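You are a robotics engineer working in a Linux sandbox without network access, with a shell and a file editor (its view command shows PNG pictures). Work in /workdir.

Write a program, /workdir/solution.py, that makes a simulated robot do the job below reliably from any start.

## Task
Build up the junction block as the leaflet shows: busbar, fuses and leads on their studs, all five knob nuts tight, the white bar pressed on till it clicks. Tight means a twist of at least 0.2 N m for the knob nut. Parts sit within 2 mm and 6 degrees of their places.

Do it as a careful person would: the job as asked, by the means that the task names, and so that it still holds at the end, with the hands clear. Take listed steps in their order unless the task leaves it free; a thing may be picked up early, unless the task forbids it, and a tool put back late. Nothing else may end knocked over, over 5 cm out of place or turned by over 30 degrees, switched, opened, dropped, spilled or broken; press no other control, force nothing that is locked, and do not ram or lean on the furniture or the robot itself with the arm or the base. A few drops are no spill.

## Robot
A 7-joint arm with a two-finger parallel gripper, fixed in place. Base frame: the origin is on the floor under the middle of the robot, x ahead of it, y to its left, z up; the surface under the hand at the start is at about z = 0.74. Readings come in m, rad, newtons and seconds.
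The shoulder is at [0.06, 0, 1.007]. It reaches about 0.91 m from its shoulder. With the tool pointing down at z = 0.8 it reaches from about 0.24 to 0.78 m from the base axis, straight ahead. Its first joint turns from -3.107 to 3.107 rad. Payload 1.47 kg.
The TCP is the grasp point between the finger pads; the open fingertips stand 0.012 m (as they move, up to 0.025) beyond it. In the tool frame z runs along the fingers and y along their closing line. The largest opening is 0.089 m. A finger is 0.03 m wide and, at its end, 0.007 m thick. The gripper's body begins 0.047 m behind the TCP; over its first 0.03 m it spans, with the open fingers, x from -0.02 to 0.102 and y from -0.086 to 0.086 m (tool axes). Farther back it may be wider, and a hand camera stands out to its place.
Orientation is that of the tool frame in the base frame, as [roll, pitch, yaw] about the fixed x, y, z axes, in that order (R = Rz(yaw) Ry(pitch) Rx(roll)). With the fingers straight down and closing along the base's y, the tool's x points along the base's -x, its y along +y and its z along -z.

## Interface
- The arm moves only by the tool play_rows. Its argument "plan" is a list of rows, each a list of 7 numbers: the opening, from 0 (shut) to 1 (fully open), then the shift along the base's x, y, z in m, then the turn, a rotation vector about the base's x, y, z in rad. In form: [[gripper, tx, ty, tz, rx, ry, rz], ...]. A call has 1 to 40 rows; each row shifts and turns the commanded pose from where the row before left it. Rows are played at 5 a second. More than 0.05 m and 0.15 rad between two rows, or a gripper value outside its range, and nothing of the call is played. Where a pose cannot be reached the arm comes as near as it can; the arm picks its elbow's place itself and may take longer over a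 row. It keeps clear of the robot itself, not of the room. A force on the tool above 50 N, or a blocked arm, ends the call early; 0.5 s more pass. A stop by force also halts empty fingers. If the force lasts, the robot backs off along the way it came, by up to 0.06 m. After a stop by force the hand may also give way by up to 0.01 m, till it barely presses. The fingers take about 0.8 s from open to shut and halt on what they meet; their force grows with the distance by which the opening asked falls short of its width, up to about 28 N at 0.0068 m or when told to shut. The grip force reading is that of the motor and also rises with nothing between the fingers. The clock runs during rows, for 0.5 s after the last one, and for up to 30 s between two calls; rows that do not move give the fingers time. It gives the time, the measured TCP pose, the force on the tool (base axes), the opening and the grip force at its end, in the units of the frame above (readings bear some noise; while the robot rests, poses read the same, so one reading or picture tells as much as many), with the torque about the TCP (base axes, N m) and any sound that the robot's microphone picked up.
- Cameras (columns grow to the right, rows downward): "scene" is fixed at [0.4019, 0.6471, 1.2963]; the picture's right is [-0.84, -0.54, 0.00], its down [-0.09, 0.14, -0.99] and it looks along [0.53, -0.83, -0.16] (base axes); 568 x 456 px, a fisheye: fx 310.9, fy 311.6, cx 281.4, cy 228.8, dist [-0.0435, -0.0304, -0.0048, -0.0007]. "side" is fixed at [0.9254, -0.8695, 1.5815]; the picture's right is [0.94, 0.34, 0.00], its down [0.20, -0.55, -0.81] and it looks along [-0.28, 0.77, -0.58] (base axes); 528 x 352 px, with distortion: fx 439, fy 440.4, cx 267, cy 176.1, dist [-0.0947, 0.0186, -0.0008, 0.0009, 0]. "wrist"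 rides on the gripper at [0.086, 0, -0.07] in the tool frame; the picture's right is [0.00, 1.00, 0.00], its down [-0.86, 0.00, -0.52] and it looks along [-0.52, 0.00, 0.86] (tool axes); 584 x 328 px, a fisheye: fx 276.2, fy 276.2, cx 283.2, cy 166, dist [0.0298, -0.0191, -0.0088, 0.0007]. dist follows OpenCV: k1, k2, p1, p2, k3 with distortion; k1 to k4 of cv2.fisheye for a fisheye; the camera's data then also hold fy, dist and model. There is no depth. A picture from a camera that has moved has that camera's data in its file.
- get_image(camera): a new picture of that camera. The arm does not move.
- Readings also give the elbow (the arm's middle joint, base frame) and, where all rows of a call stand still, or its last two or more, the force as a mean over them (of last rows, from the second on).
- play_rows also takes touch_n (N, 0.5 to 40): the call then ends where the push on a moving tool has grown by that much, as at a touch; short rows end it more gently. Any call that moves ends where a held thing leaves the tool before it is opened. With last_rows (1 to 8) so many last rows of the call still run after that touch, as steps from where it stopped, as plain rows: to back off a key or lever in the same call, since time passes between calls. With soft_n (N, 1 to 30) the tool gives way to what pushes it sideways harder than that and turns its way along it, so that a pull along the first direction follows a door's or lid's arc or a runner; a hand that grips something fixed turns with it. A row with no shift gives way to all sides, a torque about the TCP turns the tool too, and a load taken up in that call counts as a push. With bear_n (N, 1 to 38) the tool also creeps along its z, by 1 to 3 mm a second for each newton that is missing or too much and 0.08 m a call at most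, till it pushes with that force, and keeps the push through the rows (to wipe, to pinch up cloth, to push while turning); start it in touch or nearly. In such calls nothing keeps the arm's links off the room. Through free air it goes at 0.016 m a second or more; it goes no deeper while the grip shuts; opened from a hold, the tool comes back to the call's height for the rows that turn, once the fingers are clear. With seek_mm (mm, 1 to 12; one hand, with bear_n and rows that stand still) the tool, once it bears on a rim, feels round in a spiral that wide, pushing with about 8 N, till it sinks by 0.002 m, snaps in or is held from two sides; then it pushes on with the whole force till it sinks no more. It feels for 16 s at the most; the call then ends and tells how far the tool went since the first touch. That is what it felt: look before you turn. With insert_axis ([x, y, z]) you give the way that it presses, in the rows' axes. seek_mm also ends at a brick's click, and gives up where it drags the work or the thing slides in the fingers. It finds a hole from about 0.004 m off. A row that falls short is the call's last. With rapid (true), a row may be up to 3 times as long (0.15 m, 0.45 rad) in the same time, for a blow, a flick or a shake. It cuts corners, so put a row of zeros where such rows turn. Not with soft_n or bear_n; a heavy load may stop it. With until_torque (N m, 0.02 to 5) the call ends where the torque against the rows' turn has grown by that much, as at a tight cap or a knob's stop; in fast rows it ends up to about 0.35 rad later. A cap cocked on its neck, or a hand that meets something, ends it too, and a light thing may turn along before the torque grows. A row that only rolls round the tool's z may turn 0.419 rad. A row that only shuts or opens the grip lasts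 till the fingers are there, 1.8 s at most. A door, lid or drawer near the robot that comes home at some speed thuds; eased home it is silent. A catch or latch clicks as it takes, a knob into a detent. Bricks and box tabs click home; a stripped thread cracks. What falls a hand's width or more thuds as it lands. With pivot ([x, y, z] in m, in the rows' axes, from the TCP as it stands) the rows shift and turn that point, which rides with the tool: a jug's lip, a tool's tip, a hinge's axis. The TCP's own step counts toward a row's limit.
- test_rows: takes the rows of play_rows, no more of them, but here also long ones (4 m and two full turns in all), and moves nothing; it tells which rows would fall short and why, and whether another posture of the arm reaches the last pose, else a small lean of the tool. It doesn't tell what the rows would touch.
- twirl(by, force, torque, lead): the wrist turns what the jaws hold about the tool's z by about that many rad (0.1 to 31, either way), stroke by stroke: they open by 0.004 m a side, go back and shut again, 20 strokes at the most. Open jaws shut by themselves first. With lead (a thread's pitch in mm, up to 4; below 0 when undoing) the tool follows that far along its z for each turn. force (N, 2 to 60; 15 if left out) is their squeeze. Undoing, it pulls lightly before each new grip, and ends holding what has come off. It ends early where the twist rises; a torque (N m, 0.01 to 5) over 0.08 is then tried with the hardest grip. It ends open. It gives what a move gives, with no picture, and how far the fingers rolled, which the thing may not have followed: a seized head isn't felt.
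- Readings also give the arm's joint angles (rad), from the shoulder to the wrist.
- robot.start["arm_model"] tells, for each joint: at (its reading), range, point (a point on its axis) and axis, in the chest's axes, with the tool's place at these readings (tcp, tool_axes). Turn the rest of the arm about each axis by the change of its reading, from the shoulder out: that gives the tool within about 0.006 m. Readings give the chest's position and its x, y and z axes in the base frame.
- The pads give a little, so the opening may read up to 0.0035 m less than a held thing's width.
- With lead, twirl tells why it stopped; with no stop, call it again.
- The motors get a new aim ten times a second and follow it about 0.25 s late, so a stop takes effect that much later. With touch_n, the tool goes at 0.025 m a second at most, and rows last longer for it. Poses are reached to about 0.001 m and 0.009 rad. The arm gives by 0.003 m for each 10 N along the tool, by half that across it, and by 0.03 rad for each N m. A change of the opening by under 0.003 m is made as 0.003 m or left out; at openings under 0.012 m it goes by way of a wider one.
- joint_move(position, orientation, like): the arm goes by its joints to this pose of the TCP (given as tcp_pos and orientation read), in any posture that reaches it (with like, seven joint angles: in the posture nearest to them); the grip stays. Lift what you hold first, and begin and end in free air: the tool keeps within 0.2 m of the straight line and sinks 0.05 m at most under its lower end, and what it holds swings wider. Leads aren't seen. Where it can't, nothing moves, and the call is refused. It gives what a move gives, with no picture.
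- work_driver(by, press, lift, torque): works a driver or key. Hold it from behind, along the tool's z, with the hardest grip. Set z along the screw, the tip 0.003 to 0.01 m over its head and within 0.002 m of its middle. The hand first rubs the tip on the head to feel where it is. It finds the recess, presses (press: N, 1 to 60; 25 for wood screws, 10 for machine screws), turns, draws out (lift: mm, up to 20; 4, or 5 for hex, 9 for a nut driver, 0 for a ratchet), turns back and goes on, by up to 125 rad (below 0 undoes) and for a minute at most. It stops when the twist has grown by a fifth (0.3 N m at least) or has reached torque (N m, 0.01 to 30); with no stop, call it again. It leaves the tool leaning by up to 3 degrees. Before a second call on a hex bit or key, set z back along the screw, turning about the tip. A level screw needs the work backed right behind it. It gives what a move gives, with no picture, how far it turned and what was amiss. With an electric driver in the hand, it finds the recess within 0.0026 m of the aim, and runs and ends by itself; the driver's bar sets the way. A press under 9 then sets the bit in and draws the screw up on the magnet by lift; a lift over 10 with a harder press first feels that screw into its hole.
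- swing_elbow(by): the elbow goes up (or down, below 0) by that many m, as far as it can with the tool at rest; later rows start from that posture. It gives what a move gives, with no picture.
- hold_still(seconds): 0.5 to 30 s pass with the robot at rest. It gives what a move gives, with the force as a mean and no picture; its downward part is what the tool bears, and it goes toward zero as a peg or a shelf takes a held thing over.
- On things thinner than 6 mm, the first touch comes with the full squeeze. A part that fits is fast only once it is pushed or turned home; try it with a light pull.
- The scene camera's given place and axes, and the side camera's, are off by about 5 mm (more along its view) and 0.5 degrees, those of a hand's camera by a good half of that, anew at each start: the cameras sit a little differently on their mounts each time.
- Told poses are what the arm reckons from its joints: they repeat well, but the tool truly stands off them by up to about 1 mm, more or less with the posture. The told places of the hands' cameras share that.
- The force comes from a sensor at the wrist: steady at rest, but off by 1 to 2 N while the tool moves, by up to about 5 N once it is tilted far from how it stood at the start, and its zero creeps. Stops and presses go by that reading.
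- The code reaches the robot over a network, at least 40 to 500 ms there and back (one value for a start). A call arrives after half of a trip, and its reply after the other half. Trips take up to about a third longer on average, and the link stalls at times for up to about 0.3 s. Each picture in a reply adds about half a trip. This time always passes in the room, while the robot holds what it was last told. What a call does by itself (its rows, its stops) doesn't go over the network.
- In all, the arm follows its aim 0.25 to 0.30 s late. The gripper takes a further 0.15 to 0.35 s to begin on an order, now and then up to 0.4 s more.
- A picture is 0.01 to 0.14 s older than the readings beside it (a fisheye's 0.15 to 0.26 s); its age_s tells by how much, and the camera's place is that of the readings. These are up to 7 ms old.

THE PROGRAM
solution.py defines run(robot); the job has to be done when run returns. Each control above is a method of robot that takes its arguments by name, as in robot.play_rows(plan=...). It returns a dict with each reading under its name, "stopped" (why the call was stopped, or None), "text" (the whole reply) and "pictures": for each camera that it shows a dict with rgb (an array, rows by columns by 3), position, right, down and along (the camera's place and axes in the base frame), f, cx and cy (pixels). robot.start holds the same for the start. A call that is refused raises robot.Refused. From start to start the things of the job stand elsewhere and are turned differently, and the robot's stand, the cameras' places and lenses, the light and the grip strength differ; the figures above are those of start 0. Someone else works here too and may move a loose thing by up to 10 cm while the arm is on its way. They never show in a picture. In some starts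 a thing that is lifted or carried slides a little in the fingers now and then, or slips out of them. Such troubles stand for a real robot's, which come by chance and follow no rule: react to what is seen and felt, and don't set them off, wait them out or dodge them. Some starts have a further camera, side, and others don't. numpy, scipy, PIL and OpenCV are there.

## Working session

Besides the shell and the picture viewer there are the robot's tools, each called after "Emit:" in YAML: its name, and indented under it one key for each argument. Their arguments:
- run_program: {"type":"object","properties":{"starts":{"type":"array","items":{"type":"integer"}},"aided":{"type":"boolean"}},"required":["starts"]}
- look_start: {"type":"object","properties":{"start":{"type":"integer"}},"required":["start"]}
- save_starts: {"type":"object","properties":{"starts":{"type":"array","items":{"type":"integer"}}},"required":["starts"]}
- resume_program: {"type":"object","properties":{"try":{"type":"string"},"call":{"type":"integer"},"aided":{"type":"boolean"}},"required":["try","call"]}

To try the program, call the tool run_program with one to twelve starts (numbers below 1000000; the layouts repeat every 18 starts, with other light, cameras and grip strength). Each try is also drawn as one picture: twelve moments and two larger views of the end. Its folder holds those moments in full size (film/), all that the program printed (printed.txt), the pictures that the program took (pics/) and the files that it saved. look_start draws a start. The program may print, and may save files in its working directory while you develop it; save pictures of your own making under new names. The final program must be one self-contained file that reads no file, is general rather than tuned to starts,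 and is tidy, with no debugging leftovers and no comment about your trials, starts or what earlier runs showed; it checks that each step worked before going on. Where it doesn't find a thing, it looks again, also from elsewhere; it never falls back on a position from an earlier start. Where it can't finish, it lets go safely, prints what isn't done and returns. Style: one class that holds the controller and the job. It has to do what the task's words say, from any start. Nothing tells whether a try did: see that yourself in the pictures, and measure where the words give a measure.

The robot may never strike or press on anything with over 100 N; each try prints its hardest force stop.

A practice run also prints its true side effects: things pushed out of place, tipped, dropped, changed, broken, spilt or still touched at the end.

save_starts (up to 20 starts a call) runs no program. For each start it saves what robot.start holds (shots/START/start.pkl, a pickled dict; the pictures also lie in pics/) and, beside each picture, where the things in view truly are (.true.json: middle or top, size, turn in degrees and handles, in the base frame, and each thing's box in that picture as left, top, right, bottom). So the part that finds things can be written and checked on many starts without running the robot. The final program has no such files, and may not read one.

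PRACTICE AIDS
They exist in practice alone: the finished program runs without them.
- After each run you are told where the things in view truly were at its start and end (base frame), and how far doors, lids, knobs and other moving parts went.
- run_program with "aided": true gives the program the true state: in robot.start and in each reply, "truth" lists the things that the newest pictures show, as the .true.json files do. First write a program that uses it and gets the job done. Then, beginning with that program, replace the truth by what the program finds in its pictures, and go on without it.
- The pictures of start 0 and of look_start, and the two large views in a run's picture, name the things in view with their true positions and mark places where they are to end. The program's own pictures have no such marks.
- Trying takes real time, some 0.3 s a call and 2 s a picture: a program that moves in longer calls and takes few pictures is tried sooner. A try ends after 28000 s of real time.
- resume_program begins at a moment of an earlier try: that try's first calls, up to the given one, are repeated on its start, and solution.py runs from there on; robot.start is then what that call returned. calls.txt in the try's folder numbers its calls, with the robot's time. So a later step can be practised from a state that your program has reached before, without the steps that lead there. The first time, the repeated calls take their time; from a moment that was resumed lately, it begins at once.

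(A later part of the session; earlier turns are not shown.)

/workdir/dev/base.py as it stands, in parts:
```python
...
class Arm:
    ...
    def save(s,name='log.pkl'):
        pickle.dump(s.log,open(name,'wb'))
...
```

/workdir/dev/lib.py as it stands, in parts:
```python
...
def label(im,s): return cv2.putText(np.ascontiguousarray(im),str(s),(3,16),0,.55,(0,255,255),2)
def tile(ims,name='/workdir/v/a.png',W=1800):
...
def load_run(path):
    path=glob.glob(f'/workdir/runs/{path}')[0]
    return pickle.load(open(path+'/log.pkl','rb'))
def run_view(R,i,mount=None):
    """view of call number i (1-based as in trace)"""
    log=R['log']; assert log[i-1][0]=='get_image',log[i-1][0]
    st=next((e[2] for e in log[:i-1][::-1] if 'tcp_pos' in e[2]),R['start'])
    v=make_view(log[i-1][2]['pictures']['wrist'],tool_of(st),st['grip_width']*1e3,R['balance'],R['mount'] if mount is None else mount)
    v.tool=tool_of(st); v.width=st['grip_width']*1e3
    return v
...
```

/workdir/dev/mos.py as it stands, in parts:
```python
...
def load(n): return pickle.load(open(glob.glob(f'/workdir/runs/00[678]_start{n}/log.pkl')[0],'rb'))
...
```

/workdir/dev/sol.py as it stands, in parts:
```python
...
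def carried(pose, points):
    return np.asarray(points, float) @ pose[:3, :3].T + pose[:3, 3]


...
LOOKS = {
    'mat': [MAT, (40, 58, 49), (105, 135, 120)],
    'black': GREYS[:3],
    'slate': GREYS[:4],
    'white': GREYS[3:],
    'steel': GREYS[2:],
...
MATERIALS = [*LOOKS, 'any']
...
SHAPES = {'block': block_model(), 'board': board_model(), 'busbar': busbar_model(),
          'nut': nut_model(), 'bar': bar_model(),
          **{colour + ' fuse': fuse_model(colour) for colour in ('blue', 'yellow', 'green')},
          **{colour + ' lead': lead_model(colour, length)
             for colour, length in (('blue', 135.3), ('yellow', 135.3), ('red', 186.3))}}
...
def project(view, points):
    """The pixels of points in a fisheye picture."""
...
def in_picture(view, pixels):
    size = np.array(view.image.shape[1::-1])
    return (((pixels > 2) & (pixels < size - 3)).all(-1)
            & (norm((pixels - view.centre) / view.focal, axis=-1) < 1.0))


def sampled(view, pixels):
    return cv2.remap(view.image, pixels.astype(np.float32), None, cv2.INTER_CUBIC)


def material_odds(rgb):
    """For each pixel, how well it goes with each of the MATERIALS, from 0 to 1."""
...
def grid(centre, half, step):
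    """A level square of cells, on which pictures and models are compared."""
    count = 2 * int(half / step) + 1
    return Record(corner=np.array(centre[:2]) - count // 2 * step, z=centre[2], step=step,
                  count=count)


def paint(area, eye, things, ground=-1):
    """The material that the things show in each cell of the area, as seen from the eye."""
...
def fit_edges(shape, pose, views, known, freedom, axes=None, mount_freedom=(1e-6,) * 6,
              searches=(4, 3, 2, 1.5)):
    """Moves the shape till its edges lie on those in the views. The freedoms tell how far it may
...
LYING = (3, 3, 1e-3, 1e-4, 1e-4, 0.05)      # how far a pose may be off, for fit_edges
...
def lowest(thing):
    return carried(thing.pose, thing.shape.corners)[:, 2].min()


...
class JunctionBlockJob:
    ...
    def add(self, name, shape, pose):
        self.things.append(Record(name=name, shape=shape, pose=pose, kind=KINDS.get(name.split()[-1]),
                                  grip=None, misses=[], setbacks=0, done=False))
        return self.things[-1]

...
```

Emit:
save_starts:
  starts: [1040,1041,1042,1043,1044,1045,1046,1047,1048,1049,1050,1051,1052,1053,1054,1055,1056,1057,1058,1059]

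```text
shots/1040: start.pkl, pics/000_scene.true.json, pics/000_wrist.true.json, pics/000_side.true.json
shots/1041: start.pkl, pics/000_scene.true.json, pics/000_wrist.true.json, pics/000_side.true.json
shots/1042: start.pkl, pics/000_scene.true.json, pics/000_wrist.true.json, pics/000_side.true.json
shots/1043: start.pkl, pics/000_scene.true.json, pics/000_wrist.true.json, pics/000_side.true.json
shots/1044: start.pkl, pics/000_scene.true.json, pics/000_wrist.true.json, pics/000_side.true.json
shots/1045: start.pkl, pics/000_scene.true.json, pics/000_wrist.true.json, pics/000_side.true.json
shots/1046: start.pkl, pics/000_scene.true.json, pics/000_wrist.true.json, pics/000_side.true.json
shots/1047: start.pkl, pics/000_scene.true.json, pics/000_wrist.true.json, pics/000_side.true.json
shots/1048: start.pkl, pics/000_scene.true.json, pics/000_wrist.true.json, pics/000_side.true.json
shots/1049: start.pkl, pics/000_scene.true.json, pics/000_wrist.true.json, pics/000_side.true.json
shots/1050: start.pkl, pics/000_scene.true.json, pics/000_wrist.true.json, pics/000_side.true.json
shots/1051: start.pkl, pics/000_scene.true.json, pics/000_wrist.true.json, pics/000_side.true.json
shots/1052: start.pkl, pics/000_scene.true.json, pics/000_wrist.true.json, pics/000_side.true.json
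shots/1053: start.pkl, pics/000_scene.true.json, pics/000_wrist.true.json, pics/000_side.true.json
shots/1054: start.pkl, pics/000_scene.true.json, pics/000_wrist.true.json, pics/000_side.true.json
shots/1055: start.pkl, pics/000_scene.true.json, pics/000_wrist.true.json, pics/000_side.true.json
shots/1056: start.pkl, pics/000_scene.true.json, pics/000_wrist.true.json, pics/000_side.true.json
shots/1057: start.pkl, pics/000_scene.true.json, pics/000_wrist.true.json, pics/000_side.true.json
shots/1058: start.pkl, pics/000_scene.true.json, pics/000_wrist.true.json, pics/000_side.true.json
shots/1059: start.pkl, pics/000_scene.true.json, pics/000_wrist.true.json, pics/000_side.true.json
```

Emit:
save_starts:
  starts: [1060,1061,1062,1063,1064,1065,1066,1067,1068,1069,1070,1071,1072,1073,1074,1075,1076,1077,1078,1079]

```text
shots/1060: start.pkl, pics/000_scene.true.json, pics/000_wrist.true.json, pics/000_side.true.json
shots/1061: start.pkl, pics/000_scene.true.json, pics/000_wrist.true.json, pics/000_side.true.json
shots/1062: start.pkl, pics/000_scene.true.json, pics/000_wrist.true.json, pics/000_side.true.json
shots/1063: start.pkl, pics/000_scene.true.json, pics/000_wrist.true.json, pics/000_side.true.json
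shots/1064: start.pkl, pics/000_scene.true.json, pics/000_wrist.true.json, pics/000_side.true.json
shots/1065: start.pkl, pics/000_scene.true.json, pics/000_wrist.true.json, pics/000_side.true.json
shots/1066: start.pkl, pics/000_scene.true.json, pics/000_wrist.true.json, pics/000_side.true.json
shots/1067: start.pkl, pics/000_scene.true.json, pics/000_wrist.true.json, pics/000_side.true.json
shots/1068: start.pkl, pics/000_scene.true.json, pics/000_wrist.true.json, pics/000_side.true.json
shots/1069: start.pkl, pics/000_scene.true.json, pics/000_wrist.true.json, pics/000_side.true.json
shots/1070: start.pkl, pics/000_scene.true.json, pics/000_wrist.true.json, pics/000_side.true.json
shots/1071: start.pkl, pics/000_scene.true.json, pics/000_wrist.true.json, pics/000_side.true.json
shots/1072: start.pkl, pics/000_scene.true.json, pics/000_wrist.true.json, pics/000_side.true.json
shots/1073: start.pkl, pics/000_scene.true.json, pics/000_wrist.true.json, pics/000_side.true.json
shots/1074: start.pkl, pics/000_scene.true.json, pics/000_wrist.true.json, pics/000_side.true.json
shots/1075: start.pkl, pics/000_scene.true.json, pics/000_wrist.true.json, pics/000_side.true.json
shots/1076: start.pkl, pics/000_scene.true.json, pics/000_wrist.true.json, pics/000_side.true.json
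shots/1077: start.pkl, pics/000_scene.true.json, pics/000_wrist.true.json, pics/000_side.true.json
shots/1078: start.pkl, pics/000_scene.true.json, pics/000_wrist.true.json, pics/000_side.true.json
shots/1079: start.pkl, pics/000_scene.true.json, pics/000_wrist.true.json, pics/000_side.true.json
```

Emit:
save_starts:
  starts: [1080,1081,1082,1083,1084,1085,1086,1087,1088,1089,1090,1091,1092,1093,1094,1095,1096,1097,1098,1099]

```text
shots/1080: start.pkl, pics/000_scene.true.json, pics/000_wrist.true.json, pics/000_side.true.json
shots/1081: start.pkl, pics/000_scene.true.json, pics/000_wrist.true.json, pics/000_side.true.json
shots/1082: start.pkl, pics/000_scene.true.json, pics/000_wrist.true.json, pics/000_side.true.json
shots/1083: start.pkl, pics/000_scene.true.json, pics/000_wrist.true.json, pics/000_side.true.json
shots/1084: start.pkl, pics/000_scene.true.json, pics/000_wrist.true.json, pics/000_side.true.json
shots/1085: start.pkl, pics/000_scene.true.json, pics/000_wrist.true.json, pics/000_side.true.json
shots/1086: start.pkl, pics/000_scene.true.json, pics/000_wrist.true.json, pics/000_side.true.json
shots/1087: start.pkl, pics/000_scene.true.json, pics/000_wrist.true.json, pics/000_side.true.json
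shots/1088: start.pkl, pics/000_scene.true.json, pics/000_wrist.true.json, pics/000_side.true.json
shots/1089: start.pkl, pics/000_scene.true.json, pics/000_wrist.true.json, pics/000_side.true.json
shots/1090: start.pkl, pics/000_scene.true.json, pics/000_wrist.true.json, pics/000_side.true.json
shots/1091: start.pkl, pics/000_scene.true.json, pics/000_wrist.true.json, pics/000_side.true.json
shots/1092: start.pkl, pics/000_scene.true.json, pics/000_wrist.true.json, pics/000_side.true.json
shots/1093: start.pkl, pics/000_scene.true.json, pics/000_wrist.true.json, pics/000_side.true.json
shots/1094: start.pkl, pics/000_scene.true.json, pics/000_wrist.true.json, pics/000_side.true.json
shots/1095: start.pkl, pics/000_scene.true.json, pics/000_wrist.true.json, pics/000_side.true.json
shots/1096: start.pkl, pics/000_scene.true.json, pics/000_wrist.true.json, pics/000_side.true.json
shots/1097: start.pkl, pics/000_scene.true.json, pics/000_wrist.true.json, pics/000_side.true.json
shots/1098: start.pkl, pics/000_scene.true.json, pics/000_wrist.true.json, pics/000_side.true.json
shots/1099: start.pkl, pics/000_scene.true.json, pics/000_wrist.true.json, pics/000_side.true.json
```

Emit:
save_starts:
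  starts: [1100,1101,1102,1103,1104,1105,1106,1107,1108,1109,1110,1111,1112,1113,1114,1115,1116,1117,1118,1119]

```text
shots/1100: start.pkl, pics/000_scene.true.json, pics/000_wrist.true.json, pics/000_side.true.json
shots/1101: start.pkl, pics/000_scene.true.json, pics/000_wrist.true.json, pics/000_side.true.json
shots/1102: start.pkl, pics/000_scene.true.json, pics/000_wrist.true.json, pics/000_side.true.json
shots/1103: start.pkl, pics/000_scene.true.json, pics/000_wrist.true.json, pics/000_side.true.json
shots/1104: start.pkl, pics/000_scene.true.json, pics/000_wrist.true.json, pics/000_side.true.json
shots/1105: start.pkl, pics/000_scene.true.json, pics/000_wrist.true.json, pics/000_side.true.json
shots/1106: start.pkl, pics/000_scene.true.json, pics/000_wrist.true.json, pics/000_side.true.json
shots/1107: start.pkl, pics/000_scene.true.json, pics/000_wrist.true.json, pics/000_side.true.json
shots/1108: start.pkl, pics/000_scene.true.json, pics/000_wrist.true.json, pics/000_side.true.json
shots/1109: start.pkl, pics/000_scene.true.json, pics/000_wrist.true.json, pics/000_side.true.json
shots/1110: start.pkl, pics/000_scene.true.json, pics/000_wrist.true.json, pics/000_side.true.json
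shots/1111: start.pkl, pics/000_scene.true.json, pics/000_wrist.true.json, pics/000_side.true.json
shots/1112: start.pkl, pics/000_scene.true.json, pics/000_wrist.true.json, pics/000_side.true.json
shots/1113: start.pkl, pics/000_scene.true.json, pics/000_wrist.true.json, pics/000_side.true.json
shots/1114: start.pkl, pics/000_scene.true.json, pics/000_wrist.true.json, pics/000_side.true.json
shots/1115: start.pkl, pics/000_scene.true.json, pics/000_wrist.true.json, pics/000_side.true.json
shots/1116: start.pkl, pics/000_scene.true.json, pics/000_wrist.true.json, pics/000_side.true.json
shots/1117: start.pkl, pics/000_scene.true.json, pics/000_wrist.true.json, pics/000_side.true.json
shots/1118: start.pkl, pics/000_scene.true.json, pics/000_wrist.true.json, pics/000_side.true.json
shots/1119: start.pkl, pics/000_scene.true.json, pics/000_wrist.true.json, pics/000_side.true.json
```

Emit:
save_starts:
  starts: [1120,1121,1122,1123,1124,1125,1126,1127,1128,1129,1130,1131,1132,1133,1134,1135,1136,1137,1138,1139]

```text
shots/1120: start.pkl, pics/000_scene.true.json, pics/000_wrist.true.json, pics/000_side.true.json
shots/1121: start.pkl, pics/000_scene.true.json, pics/000_wrist.true.json, pics/000_side.true.json
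shots/1122: start.pkl, pics/000_scene.true.json, pics/000_wrist.true.json, pics/000_side.true.json
shots/1123: start.pkl, pics/000_scene.true.json, pics/000_wrist.true.json, pics/000_side.true.json
shots/1124: start.pkl, pics/000_scene.true.json, pics/000_wrist.true.json, pics/000_side.true.json
shots/1125: start.pkl, pics/000_scene.true.json, pics/000_wrist.true.json, pics/000_side.true.json
shots/1126: start.pkl, pics/000_scene.true.json, pics/000_wrist.true.json, pics/000_side.true.json
shots/1127: start.pkl, pics/000_scene.true.json, pics/000_wrist.true.json, pics/000_side.true.json
shots/1128: start.pkl, pics/000_scene.true.json, pics/000_wrist.true.json, pics/000_side.true.json
shots/1129: start.pkl, pics/000_scene.true.json, pics/000_wrist.true.json, pics/000_side.true.json
shots/1130: start.pkl, pics/000_scene.true.json, pics/000_wrist.true.json, pics/000_side.true.json
shots/1131: start.pkl, pics/000_scene.true.json, pics/000_wrist.true.json, pics/000_side.true.json
shots/1132: start.pkl, pics/000_scene.true.json, pics/000_wrist.true.json, pics/000_side.true.json
shots/1133: start.pkl, pics/000_scene.true.json, pics/000_wrist.true.json, pics/000_side.true.json
shots/1134: start.pkl, pics/000_scene.true.json, pics/000_wrist.true.json, pics/000_side.true.json
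shots/1135: start.pkl, pics/000_scene.true.json, pics/000_wrist.true.json, pics/000_side.true.json
shots/1136: start.pkl, pics/000_scene.true.json, pics/000_wrist.true.json, pics/000_side.true.json
shots/1137: start.pkl, pics/000_scene.true.json, pics/000_wrist.true.json, pics/000_side.true.json
shots/1138: start.pkl, pics/000_scene.true.json, pics/000_wrist.true.json, pics/000_side.true.json
shots/1139: start.pkl, pics/000_scene.true.json, pics/000_wrist.true.json, pics/000_side.true.json
```

Emit:
save_starts:
  starts: [1140,1141,1142,1143,1144,1145,1146,1147,1148,1149,1150,1151,1152,1153,1154,1155,1156,1157,1158,1159]

```text
shots/1140: start.pkl, pics/000_scene.true.json, pics/000_wrist.true.json, pics/000_side.true.json
shots/1141: start.pkl, pics/000_scene.true.json, pics/000_wrist.true.json, pics/000_side.true.json
shots/1142: start.pkl, pics/000_scene.true.json, pics/000_wrist.true.json, pics/000_side.true.json
shots/1143: start.pkl, pics/000_scene.true.json, pics/000_wrist.true.json, pics/000_side.true.json
shots/1144: start.pkl, pics/000_scene.true.json, pics/000_wrist.true.json, pics/000_side.true.json
shots/1145: start.pkl, pics/000_scene.true.json, pics/000_wrist.true.json, pics/000_side.true.json
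shots/1146: start.pkl, pics/000_scene.true.json, pics/000_wrist.true.json, pics/000_side.true.json
shots/1147: start.pkl, pics/000_scene.true.json, pics/000_wrist.true.json, pics/000_side.true.json
shots/1148: start.pkl, pics/000_scene.true.json, pics/000_wrist.true.json, pics/000_side.true.json
shots/1149: start.pkl, pics/000_scene.true.json, pics/000_wrist.true.json, pics/000_side.true.json
shots/1150: start.pkl, pics/000_scene.true.json, pics/000_wrist.true.json, pics/000_side.true.json
shots/1151: start.pkl, pics/000_scene.true.json, pics/000_wrist.true.json, pics/000_side.true.json
shots/1152: start.pkl, pics/000_scene.true.json, pics/000_wrist.true.json, pics/000_side.true.json
shots/1153: start.pkl, pics/000_scene.true.json, pics/000_wrist.true.json, pics/000_side.true.json
shots/1154: start.pkl, pics/000_scene.true.json, pics/000_wrist.true.json, pics/000_side.true.json
shots/1155: start.pkl, pics/000_scene.true.json, pics/000_wrist.true.json, pics/000_side.true.json
shots/1156: start.pkl, pics/000_scene.true.json, pics/000_wrist.true.json, pics/000_side.true.json
shots/1157: start.pkl, pics/000_scene.true.json, pics/000_wrist.true.json, pics/000_side.true.json
shots/1158: start.pkl, pics/000_scene.true.json, pics/000_wrist.true.json, pics/000_side.true.json
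shots/1159: start.pkl, pics/000_scene.true.json, pics/000_wrist.true.json, pics/000_side.true.json
```

Emit:
save_starts:
  starts: [1160,1161,1162,1163,1164,1165,1166,1167,1168,1169,1170,1171,1172,1173,1174,1175,1176,1177,1178,1179]

```text
shots/1160: start.pkl, pics/000_scene.true.json, pics/000_wrist.true.json, pics/000_side.true.json
shots/1161: start.pkl, pics/000_scene.true.json, pics/000_wrist.true.json, pics/000_side.true.json
shots/1162: start.pkl, pics/000_scene.true.json, pics/000_wrist.true.json, pics/000_side.true.json
shots/1163: start.pkl, pics/000_scene.true.json, pics/000_wrist.true.json, pics/000_side.true.json
shots/1164: start.pkl, pics/000_scene.true.json, pics/000_wrist.true.json, pics/000_side.true.json
shots/1165: start.pkl, pics/000_scene.true.json, pics/000_wrist.true.json, pics/000_side.true.json
shots/1166: start.pkl, pics/000_scene.true.json, pics/000_wrist.true.json, pics/000_side.true.json
shots/1167: start.pkl, pics/000_scene.true.json, pics/000_wrist.true.json, pics/000_side.true.json
shots/1168: start.pkl, pics/000_scene.true.json, pics/000_wrist.true.json, pics/000_side.true.json
shots/1169: start.pkl, pics/000_scene.true.json, pics/000_wrist.true.json, pics/000_side.true.json
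shots/1170: start.pkl, pics/000_scene.true.json, pics/000_wrist.true.json, pics/000_side.true.json
shots/1171: start.pkl, pics/000_scene.true.json, pics/000_wrist.true.json, pics/000_side.true.json
shots/1172: start.pkl, pics/000_scene.true.json, pics/000_wrist.true.json, pics/000_side.true.json
shots/1173: start.pkl, pics/000_scene.true.json, pics/000_wrist.true.json, pics/000_side.true.json
shots/1174: start.pkl, pics/000_scene.true.json, pics/000_wrist.true.json, pics/000_side.true.json
shots/1175: start.pkl, pics/000_scene.true.json, pics/000_wrist.true.json, pics/000_side.true.json
shots/1176: start.pkl, pics/000_scene.true.json, pics/000_wrist.true.json, pics/000_side.true.json
shots/1177: start.pkl, pics/000_scene.true.json, pics/000_wrist.true.json, pics/000_side.true.json
shots/1178: start.pkl, pics/000_scene.true.json, pics/000_wrist.true.json, pics/000_side.true.json
shots/1179: start.pkl, pics/000_scene.true.json, pics/000_wrist.true.json, pics/000_side.true.json
```

```bash
cd /workdir; cat > dev/t62.py <<'E'
import sys; sys.path.insert(0,'/workdir/dev')
from lib import *
rows=[];ims={}
for p in sorted(glob.glob('/workdir/shots/*/start.pkl')):
    n=int(p.split('/')[3]); S=pickle.load(open(p,'rb')); im=S['pictures']['wrist']['rgb']; ims[n]=im
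    f=cv2.GaussianBlur(np.float32(im),(0,0),.5); px=f.reshape(-1,3); r,g,b=px.T
    gr=(g>1.15*r)&(g>.95*b)&(g>35)
    m=np.median(px[gr],0) if gr.any() else np.zeros(3)
    G=np.float32(im[...,1]); hp=G-cv2.GaussianBlur(G,(0,0),1.5)
    noise=1.48*np.median(abs(hp[gr.reshape(G.shape)]))/m[1]*100
    gx=np.hypot(cv2.Sobel(G,-1,1,0),cv2.Sobel(G,-1,0,1)); g2=cv2.GaussianBlur(G,(0,0),1.5); gy=np.hypot(cv2.Sobel(g2,-1,1,0),cv2.Sobel(g2,-1,0,1))
    sharp=np.percentile(gx,99.5)/np.percentile(gy,99.5)
    rows.append((n,gr.mean(),*m,m[0]/m[1],m[2]/m[1],noise,sharp,np.percentile(G,99),(im>=254).any(2).mean()))
A=np.array(rows); names='n frac R G B R/G B/G noise sharp p99 clip'.split()
np.save('/workdir/dev/cams.npy',A)
for k in range(1,len(names)):
    o=np.argsort(A[:,k]); print(names[k],np.percentile(A[:,k],[5,25,50,75,95]),'low',[(int(A[i,0]),round(float(A[i,k]),2)) for i in o[:5]],'high',[(int(A[i,0]),round(float(A[i,k]),2)) for i in o[::-1][:6]])
sel=[]
for k,s,c in((3,1,2),(3,-1,4),(5,1,1),(5,-1,2),(6,1,1),(6,-1,2),(7,-1,2),(8,1,1)):
    sel+=[(int(A[i,0]),names[k]) for i in np.argsort(s*A[:,k])[:c]]
tile([label(ims[n][::-1,::-1,::-1],f'{n} {w}') for n,w in sel])
E
OMP_NUM_THREADS=1 python dev/t62.py
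```

```text
frac [0.29 0.34 0.39 0.43 0.51] low [(1103, 0.18), (1070, 0.21), (1129, 0.27), (1041, 0.27), (1131, 0.28)] high [(14, 0.58), (1014, 0.56), (1076, 0.54), (1040, 0.54), (1140, 0.53), (1104, 0.53)]
R [59.34 66.94 72.95 82.17 94.56] low [(1103, 55.05), (1135, 55.52), (1112, 56.97), (1104, 56.97), (1146, 57.1)] high [(1144, 107.0), (1029, 104.73), (10, 99.23), (4, 98.35), (11, 97.69), (7, 97.07)]
G [ 85.13  93.75 102.21 112.41 127.8 ] low [(1103, 75.08), (1121, 79.69), (1135, 80.0), (1004, 81.74), (1112, 82.34)] high [(1029, 146.73), (1144, 137.81), (10, 136.5), (1081, 133.88), (11, 133.2), (1145, 131.92)]
B [ 71.77  79.33  87.32  96.87 110.12] low [(1103, 60.88), (1121, 65.91), (1004, 68.73), (1020, 69.32), (1135, 70.5)] high [(1029, 126.69), (1081, 122.88), (10, 119.67), (1106, 116.99), (11, 116.76), (1045, 115.22)]
R/G [0.68 0.7  0.72 0.74 0.77] low [(1104, 0.63), (1146, 0.63), (1082, 0.67), (1118, 0.67), (1143, 0.67)] high [(1141, 0.81), (1178, 0.8), (1022, 0.8), (1140, 0.79), (1116, 0.78), (1144, 0.78)]
B/G [0.81 0.83 0.85 0.87 0.91] low [(1022, 0.76), (1066, 0.79), (1017, 0.79), (1044, 0.8), (1120, 0.8)] high [(1179, 0.92), (1081, 0.92), (1024, 0.91), (1018, 0.91), (1173, 0.91), (1146, 0.91)]
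noise [0.89 1.13 1.44 1.84 2.38] low [(1144, 0.75), (11, 0.76), (1089, 0.77), (1106, 0.79), (1021, 0.83)] high [(1103, 2.69), (1012, 2.67), (1176, 2.67), (1152, 2.6), (1002, 2.6), (1064, 2.52)]
sharp [1.55 1.71 1.88 2.01 2.17] low [(1071, 1.48), (1116, 1.48), (1112, 1.49), (1052, 1.49), (1107, 1.52)] high [(1170, 2.31), (1044, 2.3), (1123, 2.29), (1040, 2.25), (1131, 2.24), (1026, 2.22)]
p99 [193.85 208.   217.74 232.   253.15] low [(1131, 170.0), (1103, 181.0), (1135, 182.0), (1090, 182.0), (1114, 183.0)] high [(9, 255.0), (7, 255.0), (1142, 255.0), (1145, 255.0), (1167, 255.0), (1163, 255.0)]
clip [0.   0.   0.   0.   0.01] low [(0, 0.0), (1002, 0.0), (1004, 0.0), (1012, 0.0), (1008, 0.0)] high [(1089, 0.04), (1163, 0.04), (1029, 0.04), (1145, 0.03), (1011, 0.02), (7, 0.02)]
```

View /workdir/v/a.png

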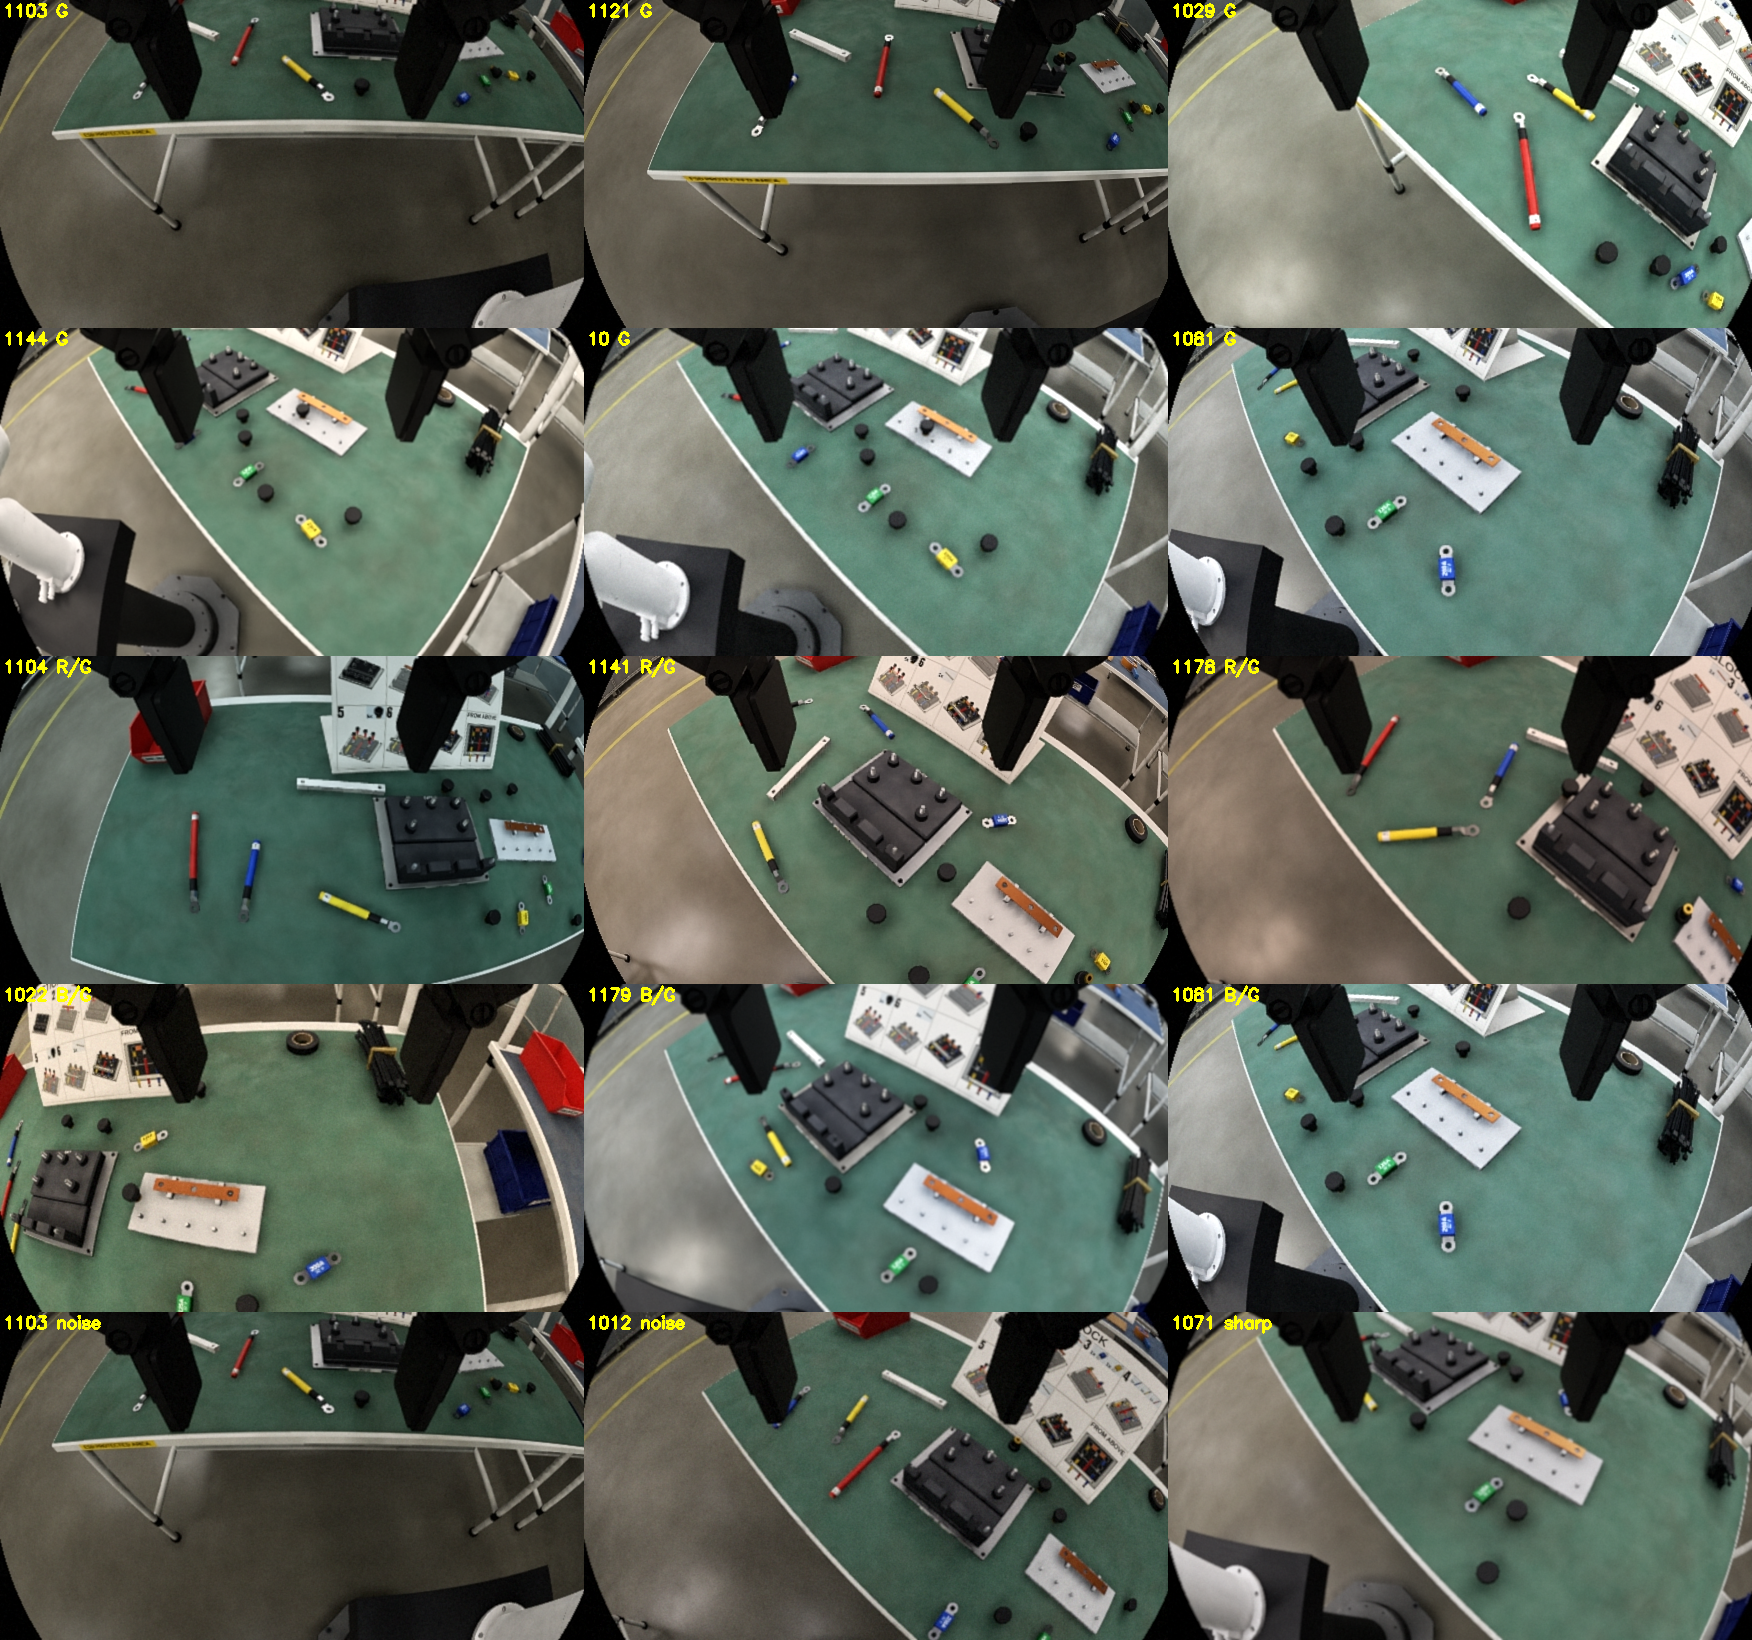

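```bash
cd /workdir; cat > dev/t63.py <<'E'
import sys; sys.path.insert(0,'/workdir/dev')
from lib import *
def mat(im):
    px=np.float32(im[::3,::3]).reshape(-1,3); r,g,b=px.T; gr=(g>1.15*r)&(g>.95*b)&(g>35)
    return np.median(px[gr],0) if gr.sum()>50 else np.zeros(3)
ims=[]
for run in sys.argv[1:]:
    R=load_run(run); P=[R['start']['pictures']['wrist']['rgb']]+[e[2]['pictures']['wrist']['rgb'] for e in R['log'] if e[0]=='get_image']
    print(run,[int(mat(p)[1]) for p in P][:40])
    ims+=[p[::-1,::-1,::-1] for p in (P[0],P[3],R['start']['pictures']['scene']['rgb'][::-1,::-1])]
tile(ims)
E
OMP_NUM_THREADS=1 python dev/t63.py 048_start135 036_start102 036_start104 
```

```text
048_start135 [187, 201, 209, 213, 200, 212, 222, 208, 183, 168, 186, 174, 196, 204, 186, 176, 185, 195, 180, 174, 191, 204, 179, 167, 142, 168, 192, 197, 172, 206, 181, 184, 183, 192, 194, 176, 186, 192, 195, 184]
036_start102 [153, 145, 143, 141, 151, 155, 138, 147, 135, 112, 120, 132, 124, 127, 126, 122, 122, 108, 113, 121, 123, 126, 134, 126, 119, 112, 122, 120, 119, 124, 120, 119, 117, 131, 121, 139, 117, 128, 134, 141]
036_start104 [77, 81, 84, 83, 72, 77, 76, 78, 71, 64, 73, 71, 72, 68, 71, 68, 68, 58, 71, 69, 69, 68, 69, 66, 66, 72, 63, 65, 65, 63, 59, 78, 74, 82, 84, 84, 83, 79, 79, 77]
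```

View /workdir/v/a.png

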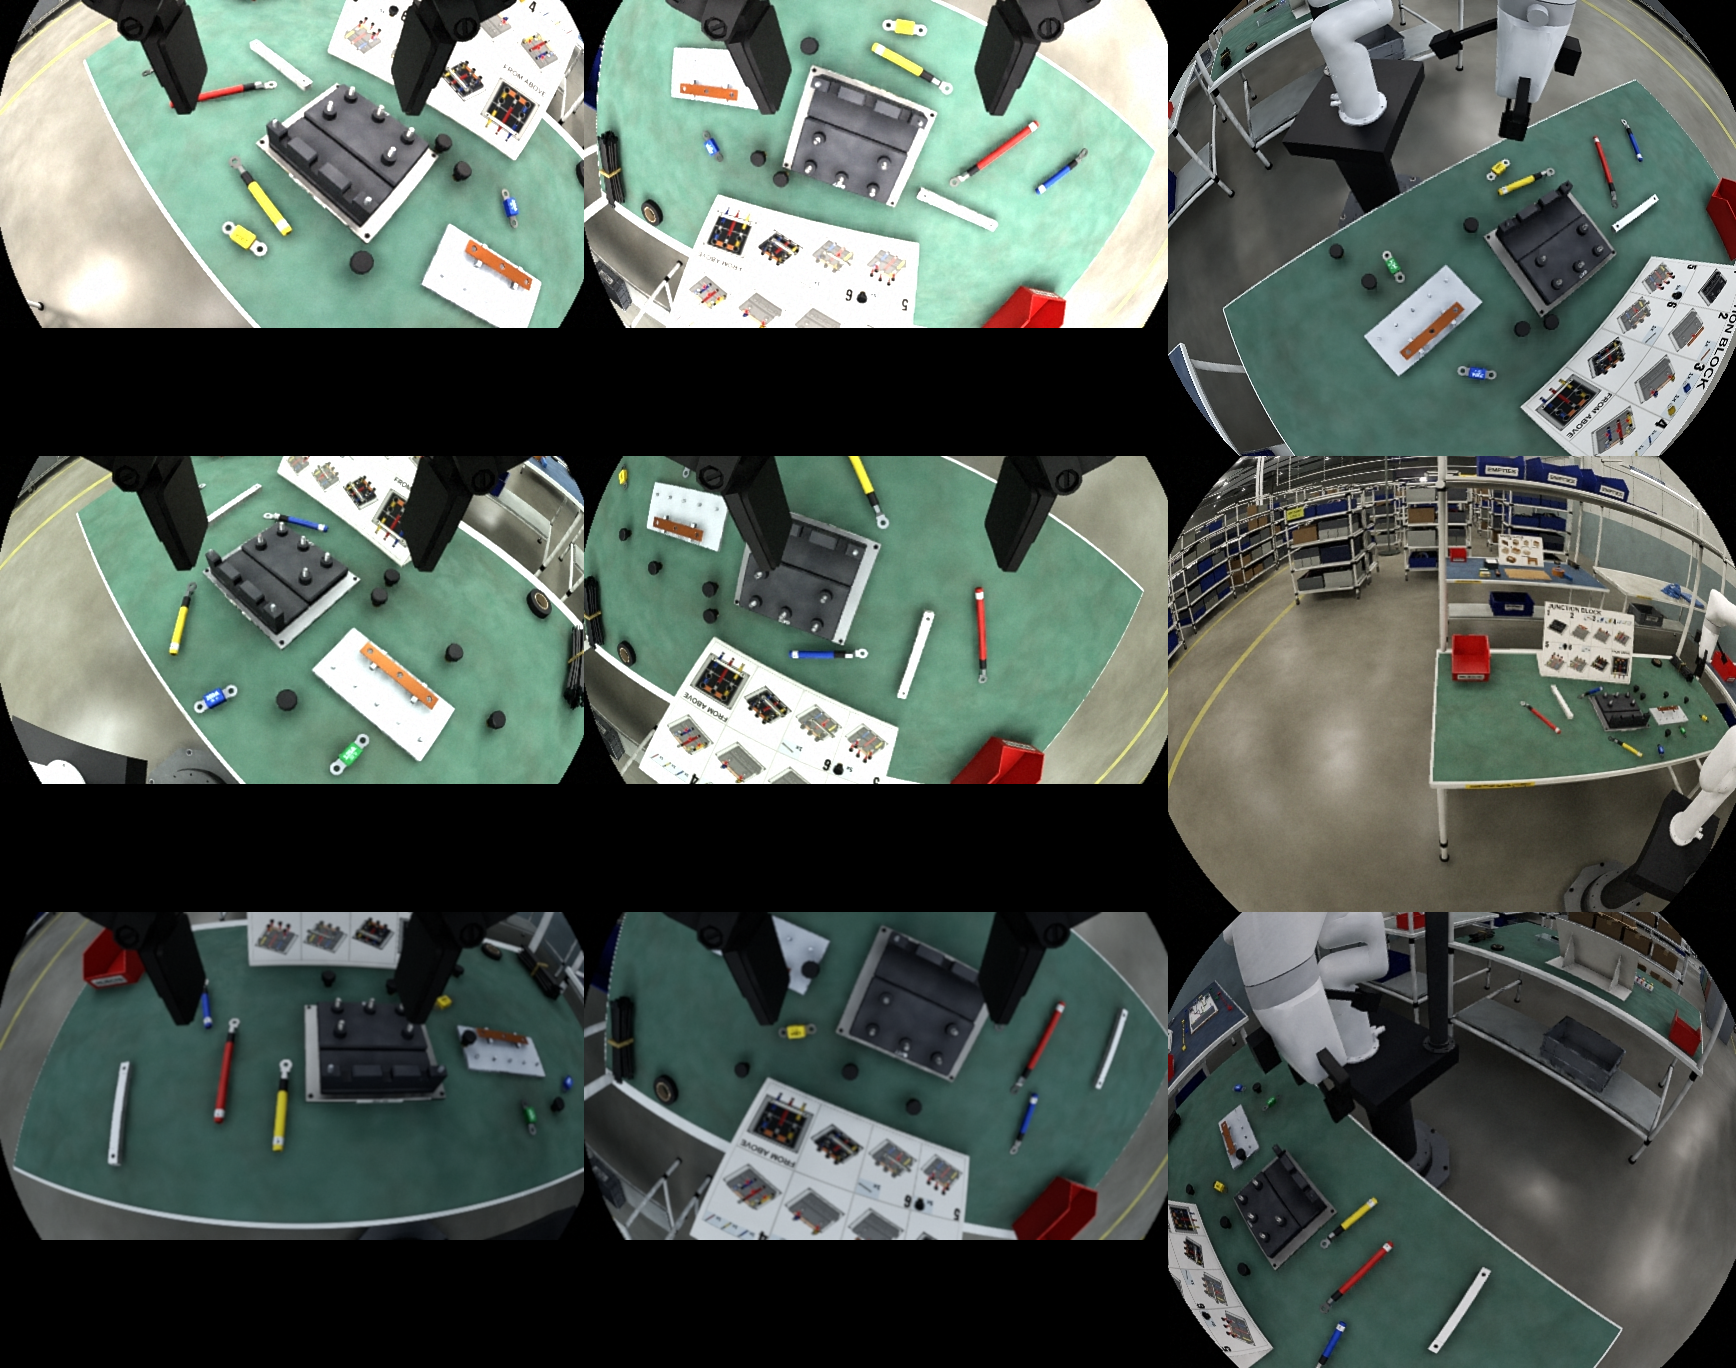

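```bash
cd /workdir; cat > dev/t64.py <<'E'
import sys; sys.path.insert(0,'/workdir/dev')
from lib import *
out=[]; rng=np.random.default_rng(0); seen=set()
for p in sorted(glob.glob('/workdir/runs/0[34]*/log.pkl'),reverse=True):
    run=p.split('/')[3]; st=run.split('start')[1]
    if run[:3] not in ('032','034','035','036','041','048') or st in seen: continue
    seen.add(st); R=pickle.load(open(p,'rb'))
    imgs=[i+1 for i,e in enumerate(R['log']) if e[0]=='get_image']
    for n,tag,name,pose in R['trace']:
        if tag not in('identify','hover','seated'): continue
        idx=[i for i in imgs if i<=n][-3 if tag=='identify' else -1:]
        sh=SHAPES[name]; th=Record(shape=sh,pose=pose); area=grid(carried(pose,sh.middle),1.4*sh.radius+15,max(.8,sh.radius/70))
        x,y=np.meshgrid(*(area.corner[:,None]+np.arange(area.count)*area.step)); P=np.dstack([x,y,np.full_like(x,area.z)])
        rec=[]
        V=[run_view(R,i) for i in idx]
        sup=fit_edges(sh,pose,V,[],LYING,searches=(1.5,)).support
        for v in V:
            eye=v.camera[:3,3]; px=project(v,P); rgb=sampled(v,px); ok=in_picture(v,px)&(paint(area,eye,[v.fingers])<0)
            st_=paint(area,eye,[th]); inner=cv2.erode(st_,np.ones((5,5)))==cv2.dilate(st_,np.ones((5,5)))
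            near=cv2.dilate(st_,np.ones((15,15)))>=0
            m=ok&(st_>=0); k=np.flatnonzero(m); k=rng.choice(k,min(len(k),300),replace=False)
            k2=np.flatnonzero(ok&near&inner&(st_<0)); k2=rng.choice(k2,min(len(k2),100),replace=False); k=np.r_[k,k2]
            rec.append(np.c_[rgb.reshape(-1,3)[k],st_.ravel()[k],inner.ravel()[k]].astype(np.float32))
        out.append(dict(run=run,n=n,tag=tag,name=name,bal=R['balance'],sup=sup,z=lowest(th),px=rec))
pickle.dump(out,open('/workdir/dev/colours.pkl','wb')); print(len(out),len(seen))
E
OMP_NUM_THREADS=1 timeout 570 python dev/t64.py
```

```text
2947 61
```

```bash
cd /workdir; cat > dev/t65.py <<'E'
import sys; sys.path.insert(0,'/workdir/dev')
from lib import *
D=[d for d in pickle.load(open('/workdir/dev/colours.pkl','rb')) if d['sup']>.45 and d['px'] and sum(map(len,d['px']))>50]
print(len(D))
# scatter: chroma plane and brightness
cols={'yellow':(0,220,220),'copper':(0,110,255),'brass':(255,0,255),'red':(0,0,255),'blue':(255,80,0),'green':(0,255,0),'black':(120,120,120),'white':(255,255,255),'steel':(200,200,150),'mat':(60,160,60)}
def feat(c):
    r,g,b=np.log(np.maximum(c,0)+10).T; return np.c_[r-g,b-g,(r+g+b)*.15]
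A=np.vstack([np.c_[p,np.full(len(p),d['bal'][1])] for d in D for p in d['px']]); A=A[A[:,4]>0]
ims=[]
for ax,(lo,hi) in(((0,1),((-1.2,-1.8),(1.8,1.2))),((0,2),((-1.2,1.1),(1.8,2.7))),((1,2),((-1.8,1.1),(1.2,2.7)))):
    im=np.zeros((600,600,3),np.float32)
    to=lambda f:((f[:,ax]-lo)/(np.array(hi)-lo)*599).astype(int).clip(0,599)
    for m,c in cols.items():
        s=A[A[:,3]==(MATERIALS.index(m) if m!='mat' else -1)]
        if not len(s): continue
        uv=to(feat(s[:,:3])); h=np.zeros((600,600),np.float32); np.add.at(h,(599-uv[:,1],uv[:,0]),1/len(s)); h=cv2.GaussianBlur(h,(0,0),1.5)
        im+=(np.log1p(h*2e5)/5).clip(0,1)[...,None]*c
    im=im.clip(0,255).astype(np.uint8)
    for m,c in cols.items():
        for u,v in to(feat(np.array(LOOKS[m],float))): cv2.circle(im,(int(u),599-int(v)),5,(0,0,0),-1); cv2.circle(im,(int(u),599-int(v)),6,c,2)
    ims.append(im)
tile(ims)
from collections import defaultdict
S=defaultdict(list)
for d in D:
    p=np.vstack(d['px']); p=p[p[:,3]>=0]
    o=material_odds(p[None,:,:3])[0]; S[d['name'],d['tag']].append((o[np.arange(len(p)),p[:,3].astype(int)].mean(),d['run'][9:],d['n']))
for k in sorted(S):
    v=sorted(S[k]); print(k,len(v),'med %.2f'%v[len(v)//2][0],[(round(float(a),2),b,c) for a,b,c in v[:6]])
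E
OMP_NUM_THREADS=1 timeout 570 python dev/t65.py
```

```text
1901
('bar', 'hover') 108 med 0.96 [(0.92, '102', 527), (0.93, '136', 1113), (0.93, '95', 683), (0.93, '51', 486), (0.93, '79', 631), (0.94, '79', 669)]
('bar', 'identify') 106 med 0.94 [(0.65, '50', 535), (0.77, '78', 487), (0.82, '75', 527), (0.83, '96', 730), (0.83, '79', 628), (0.85, '96', 711)]
('bar', 'seated') 47 med 0.96 [(0.88, '113', 665), (0.91, '131', 890), (0.92, '93', 768), (0.92, '95', 722), (0.93, '58', 589), (0.93, '75', 554)]
('blue fuse', 'hover') 80 med 0.80 [(0.71, '58', 89), (0.72, '112', 98), (0.73, '96', 133), (0.74, '72', 89), (0.75, '129', 73), (0.75, '90', 92)]
('blue fuse', 'identify') 67 med 0.82 [(0.68, '51', 68), (0.74, '49', 86), (0.77, '106', 48), (0.78, '136', 131), (0.78, '75', 64), (0.79, '100', 73)]
('blue fuse', 'seated') 58 med 0.89 [(0.77, '77', 83), (0.82, '112', 111), (0.84, '99', 123), (0.85, '136', 148), (0.85, '75', 140), (0.85, '116', 114)]
('blue lead', 'hover') 93 med 0.87 [(0.73, '134', 227), (0.79, '96', 198), (0.8, '78', 116), (0.81, '106', 170), (0.82, '49', 134), (0.83, '118', 127)]
('blue lead', 'identify') 83 med 0.86 [(0.56, '52', 151), (0.58, '77', 132), (0.58, '96', 214), (0.6, '58', 151), (0.61, '94', 169), (0.61, '96', 226)]
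('blue lead', 'seated') 57 med 0.81 [(0.76, '129', 230), (0.78, '92', 172), (0.78, '127', 291), (0.78, '74', 129), (0.78, '126', 254), (0.78, '114', 142)]
('busbar', 'hover') 73 med 0.87 [(0.82, '50', 48), (0.82, '93', 107), (0.82, '50', 64), (0.83, '120', 52), (0.83, '94', 67), (0.83, '130', 73)]
('busbar', 'identify') 92 med 0.84 [(0.42, '135', 108), (0.43, '135', 126), (0.44, '135', 99), (0.54, '135', 298), (0.54, '135', 280), (0.59, '135', 372)]
('busbar', 'seated') 58 med 0.86 [(0.81, '97', 81), (0.82, '79', 62), (0.83, '100', 64), (0.83, '136', 65), (0.83, '50', 77), (0.83, '95', 61)]
('nut', 'hover') 179 med 0.91 [(0.76, '134', 1092), (0.77, '90', 939), (0.8, '127', 689), (0.81, '91', 584), (0.82, '58', 405), (0.83, '108', 463)]
('nut', 'identify') 41 med 0.91 [(0.78, '95', 619), (0.78, '51', 376), (0.79, '58', 472), (0.82, '72', 394), (0.85, '90', 778), (0.86, '90', 433)]
('nut', 'seated') 71 med 0.93 [(0.78, '79', 470), (0.8, '83', 302), (0.86, '136', 498), (0.86, '93', 423), (0.87, '103', 595), (0.88, '115', 307)]
('red lead', 'hover') 88 med 0.84 [(0.77, '83', 177), (0.78, '127', 372), (0.79, '92', 222), (0.79, '50', 216), (0.79, '81', 181), (0.8, '113', 242)]
('red lead', 'identify') 103 med 0.86 [(0.56, '99', 506), (0.58, '53', 176), (0.58, '97', 275), (0.59, '92', 219), (0.61, '99', 518), (0.73, '91', 158)]
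('red lead', 'seated') 55 med 0.82 [(0.75, '50', 231), (0.77, '62', 221), (0.77, '90', 347), (0.77, '103', 260), (0.78, '136', 272), (0.78, '72', 192)]
('yellow fuse', 'hover') 83 med 0.81 [(0.59, '99', 378), (0.62, '127', 230), (0.72, '74', 92), (0.72, '99', 262), (0.73, '99', 287), (0.73, '110', 124)]
('yellow fuse', 'identify') 71 med 0.82 [(0.62, '95', 129), (0.7, '127', 218), (0.71, '95', 110), (0.71, '99', 394), (0.73, '127', 227), (0.73, '99', 240)]
('yellow fuse', 'seated') 58 med 0.90 [(0.8, '75', 163), (0.8, '112', 137), (0.81, '111', 203), (0.83, '126', 229), (0.83, '129', 205), (0.83, '103', 159)]
('yellow lead', 'hover') 88 med 0.82 [(0.61, '135', 80), (0.7, '117', 52), (0.72, '135', 60), (0.74, '90', 222), (0.74, '111', 240), (0.75, '112', 219)]
('yellow lead', 'identify') 86 med 0.83 [(0.55, '95', 232), (0.55, '77', 173), (0.56, '82', 155), (0.57, '90', 219), (0.57, '90', 277), (0.58, '52', 208)]
('yellow lead', 'seated') 56 med 0.79 [(0.74, '111', 253), (0.76, '77', 189), (0.76, '99', 456), (0.76, '112', 233), (0.76, '92', 194), (0.76, '110', 218)]
```

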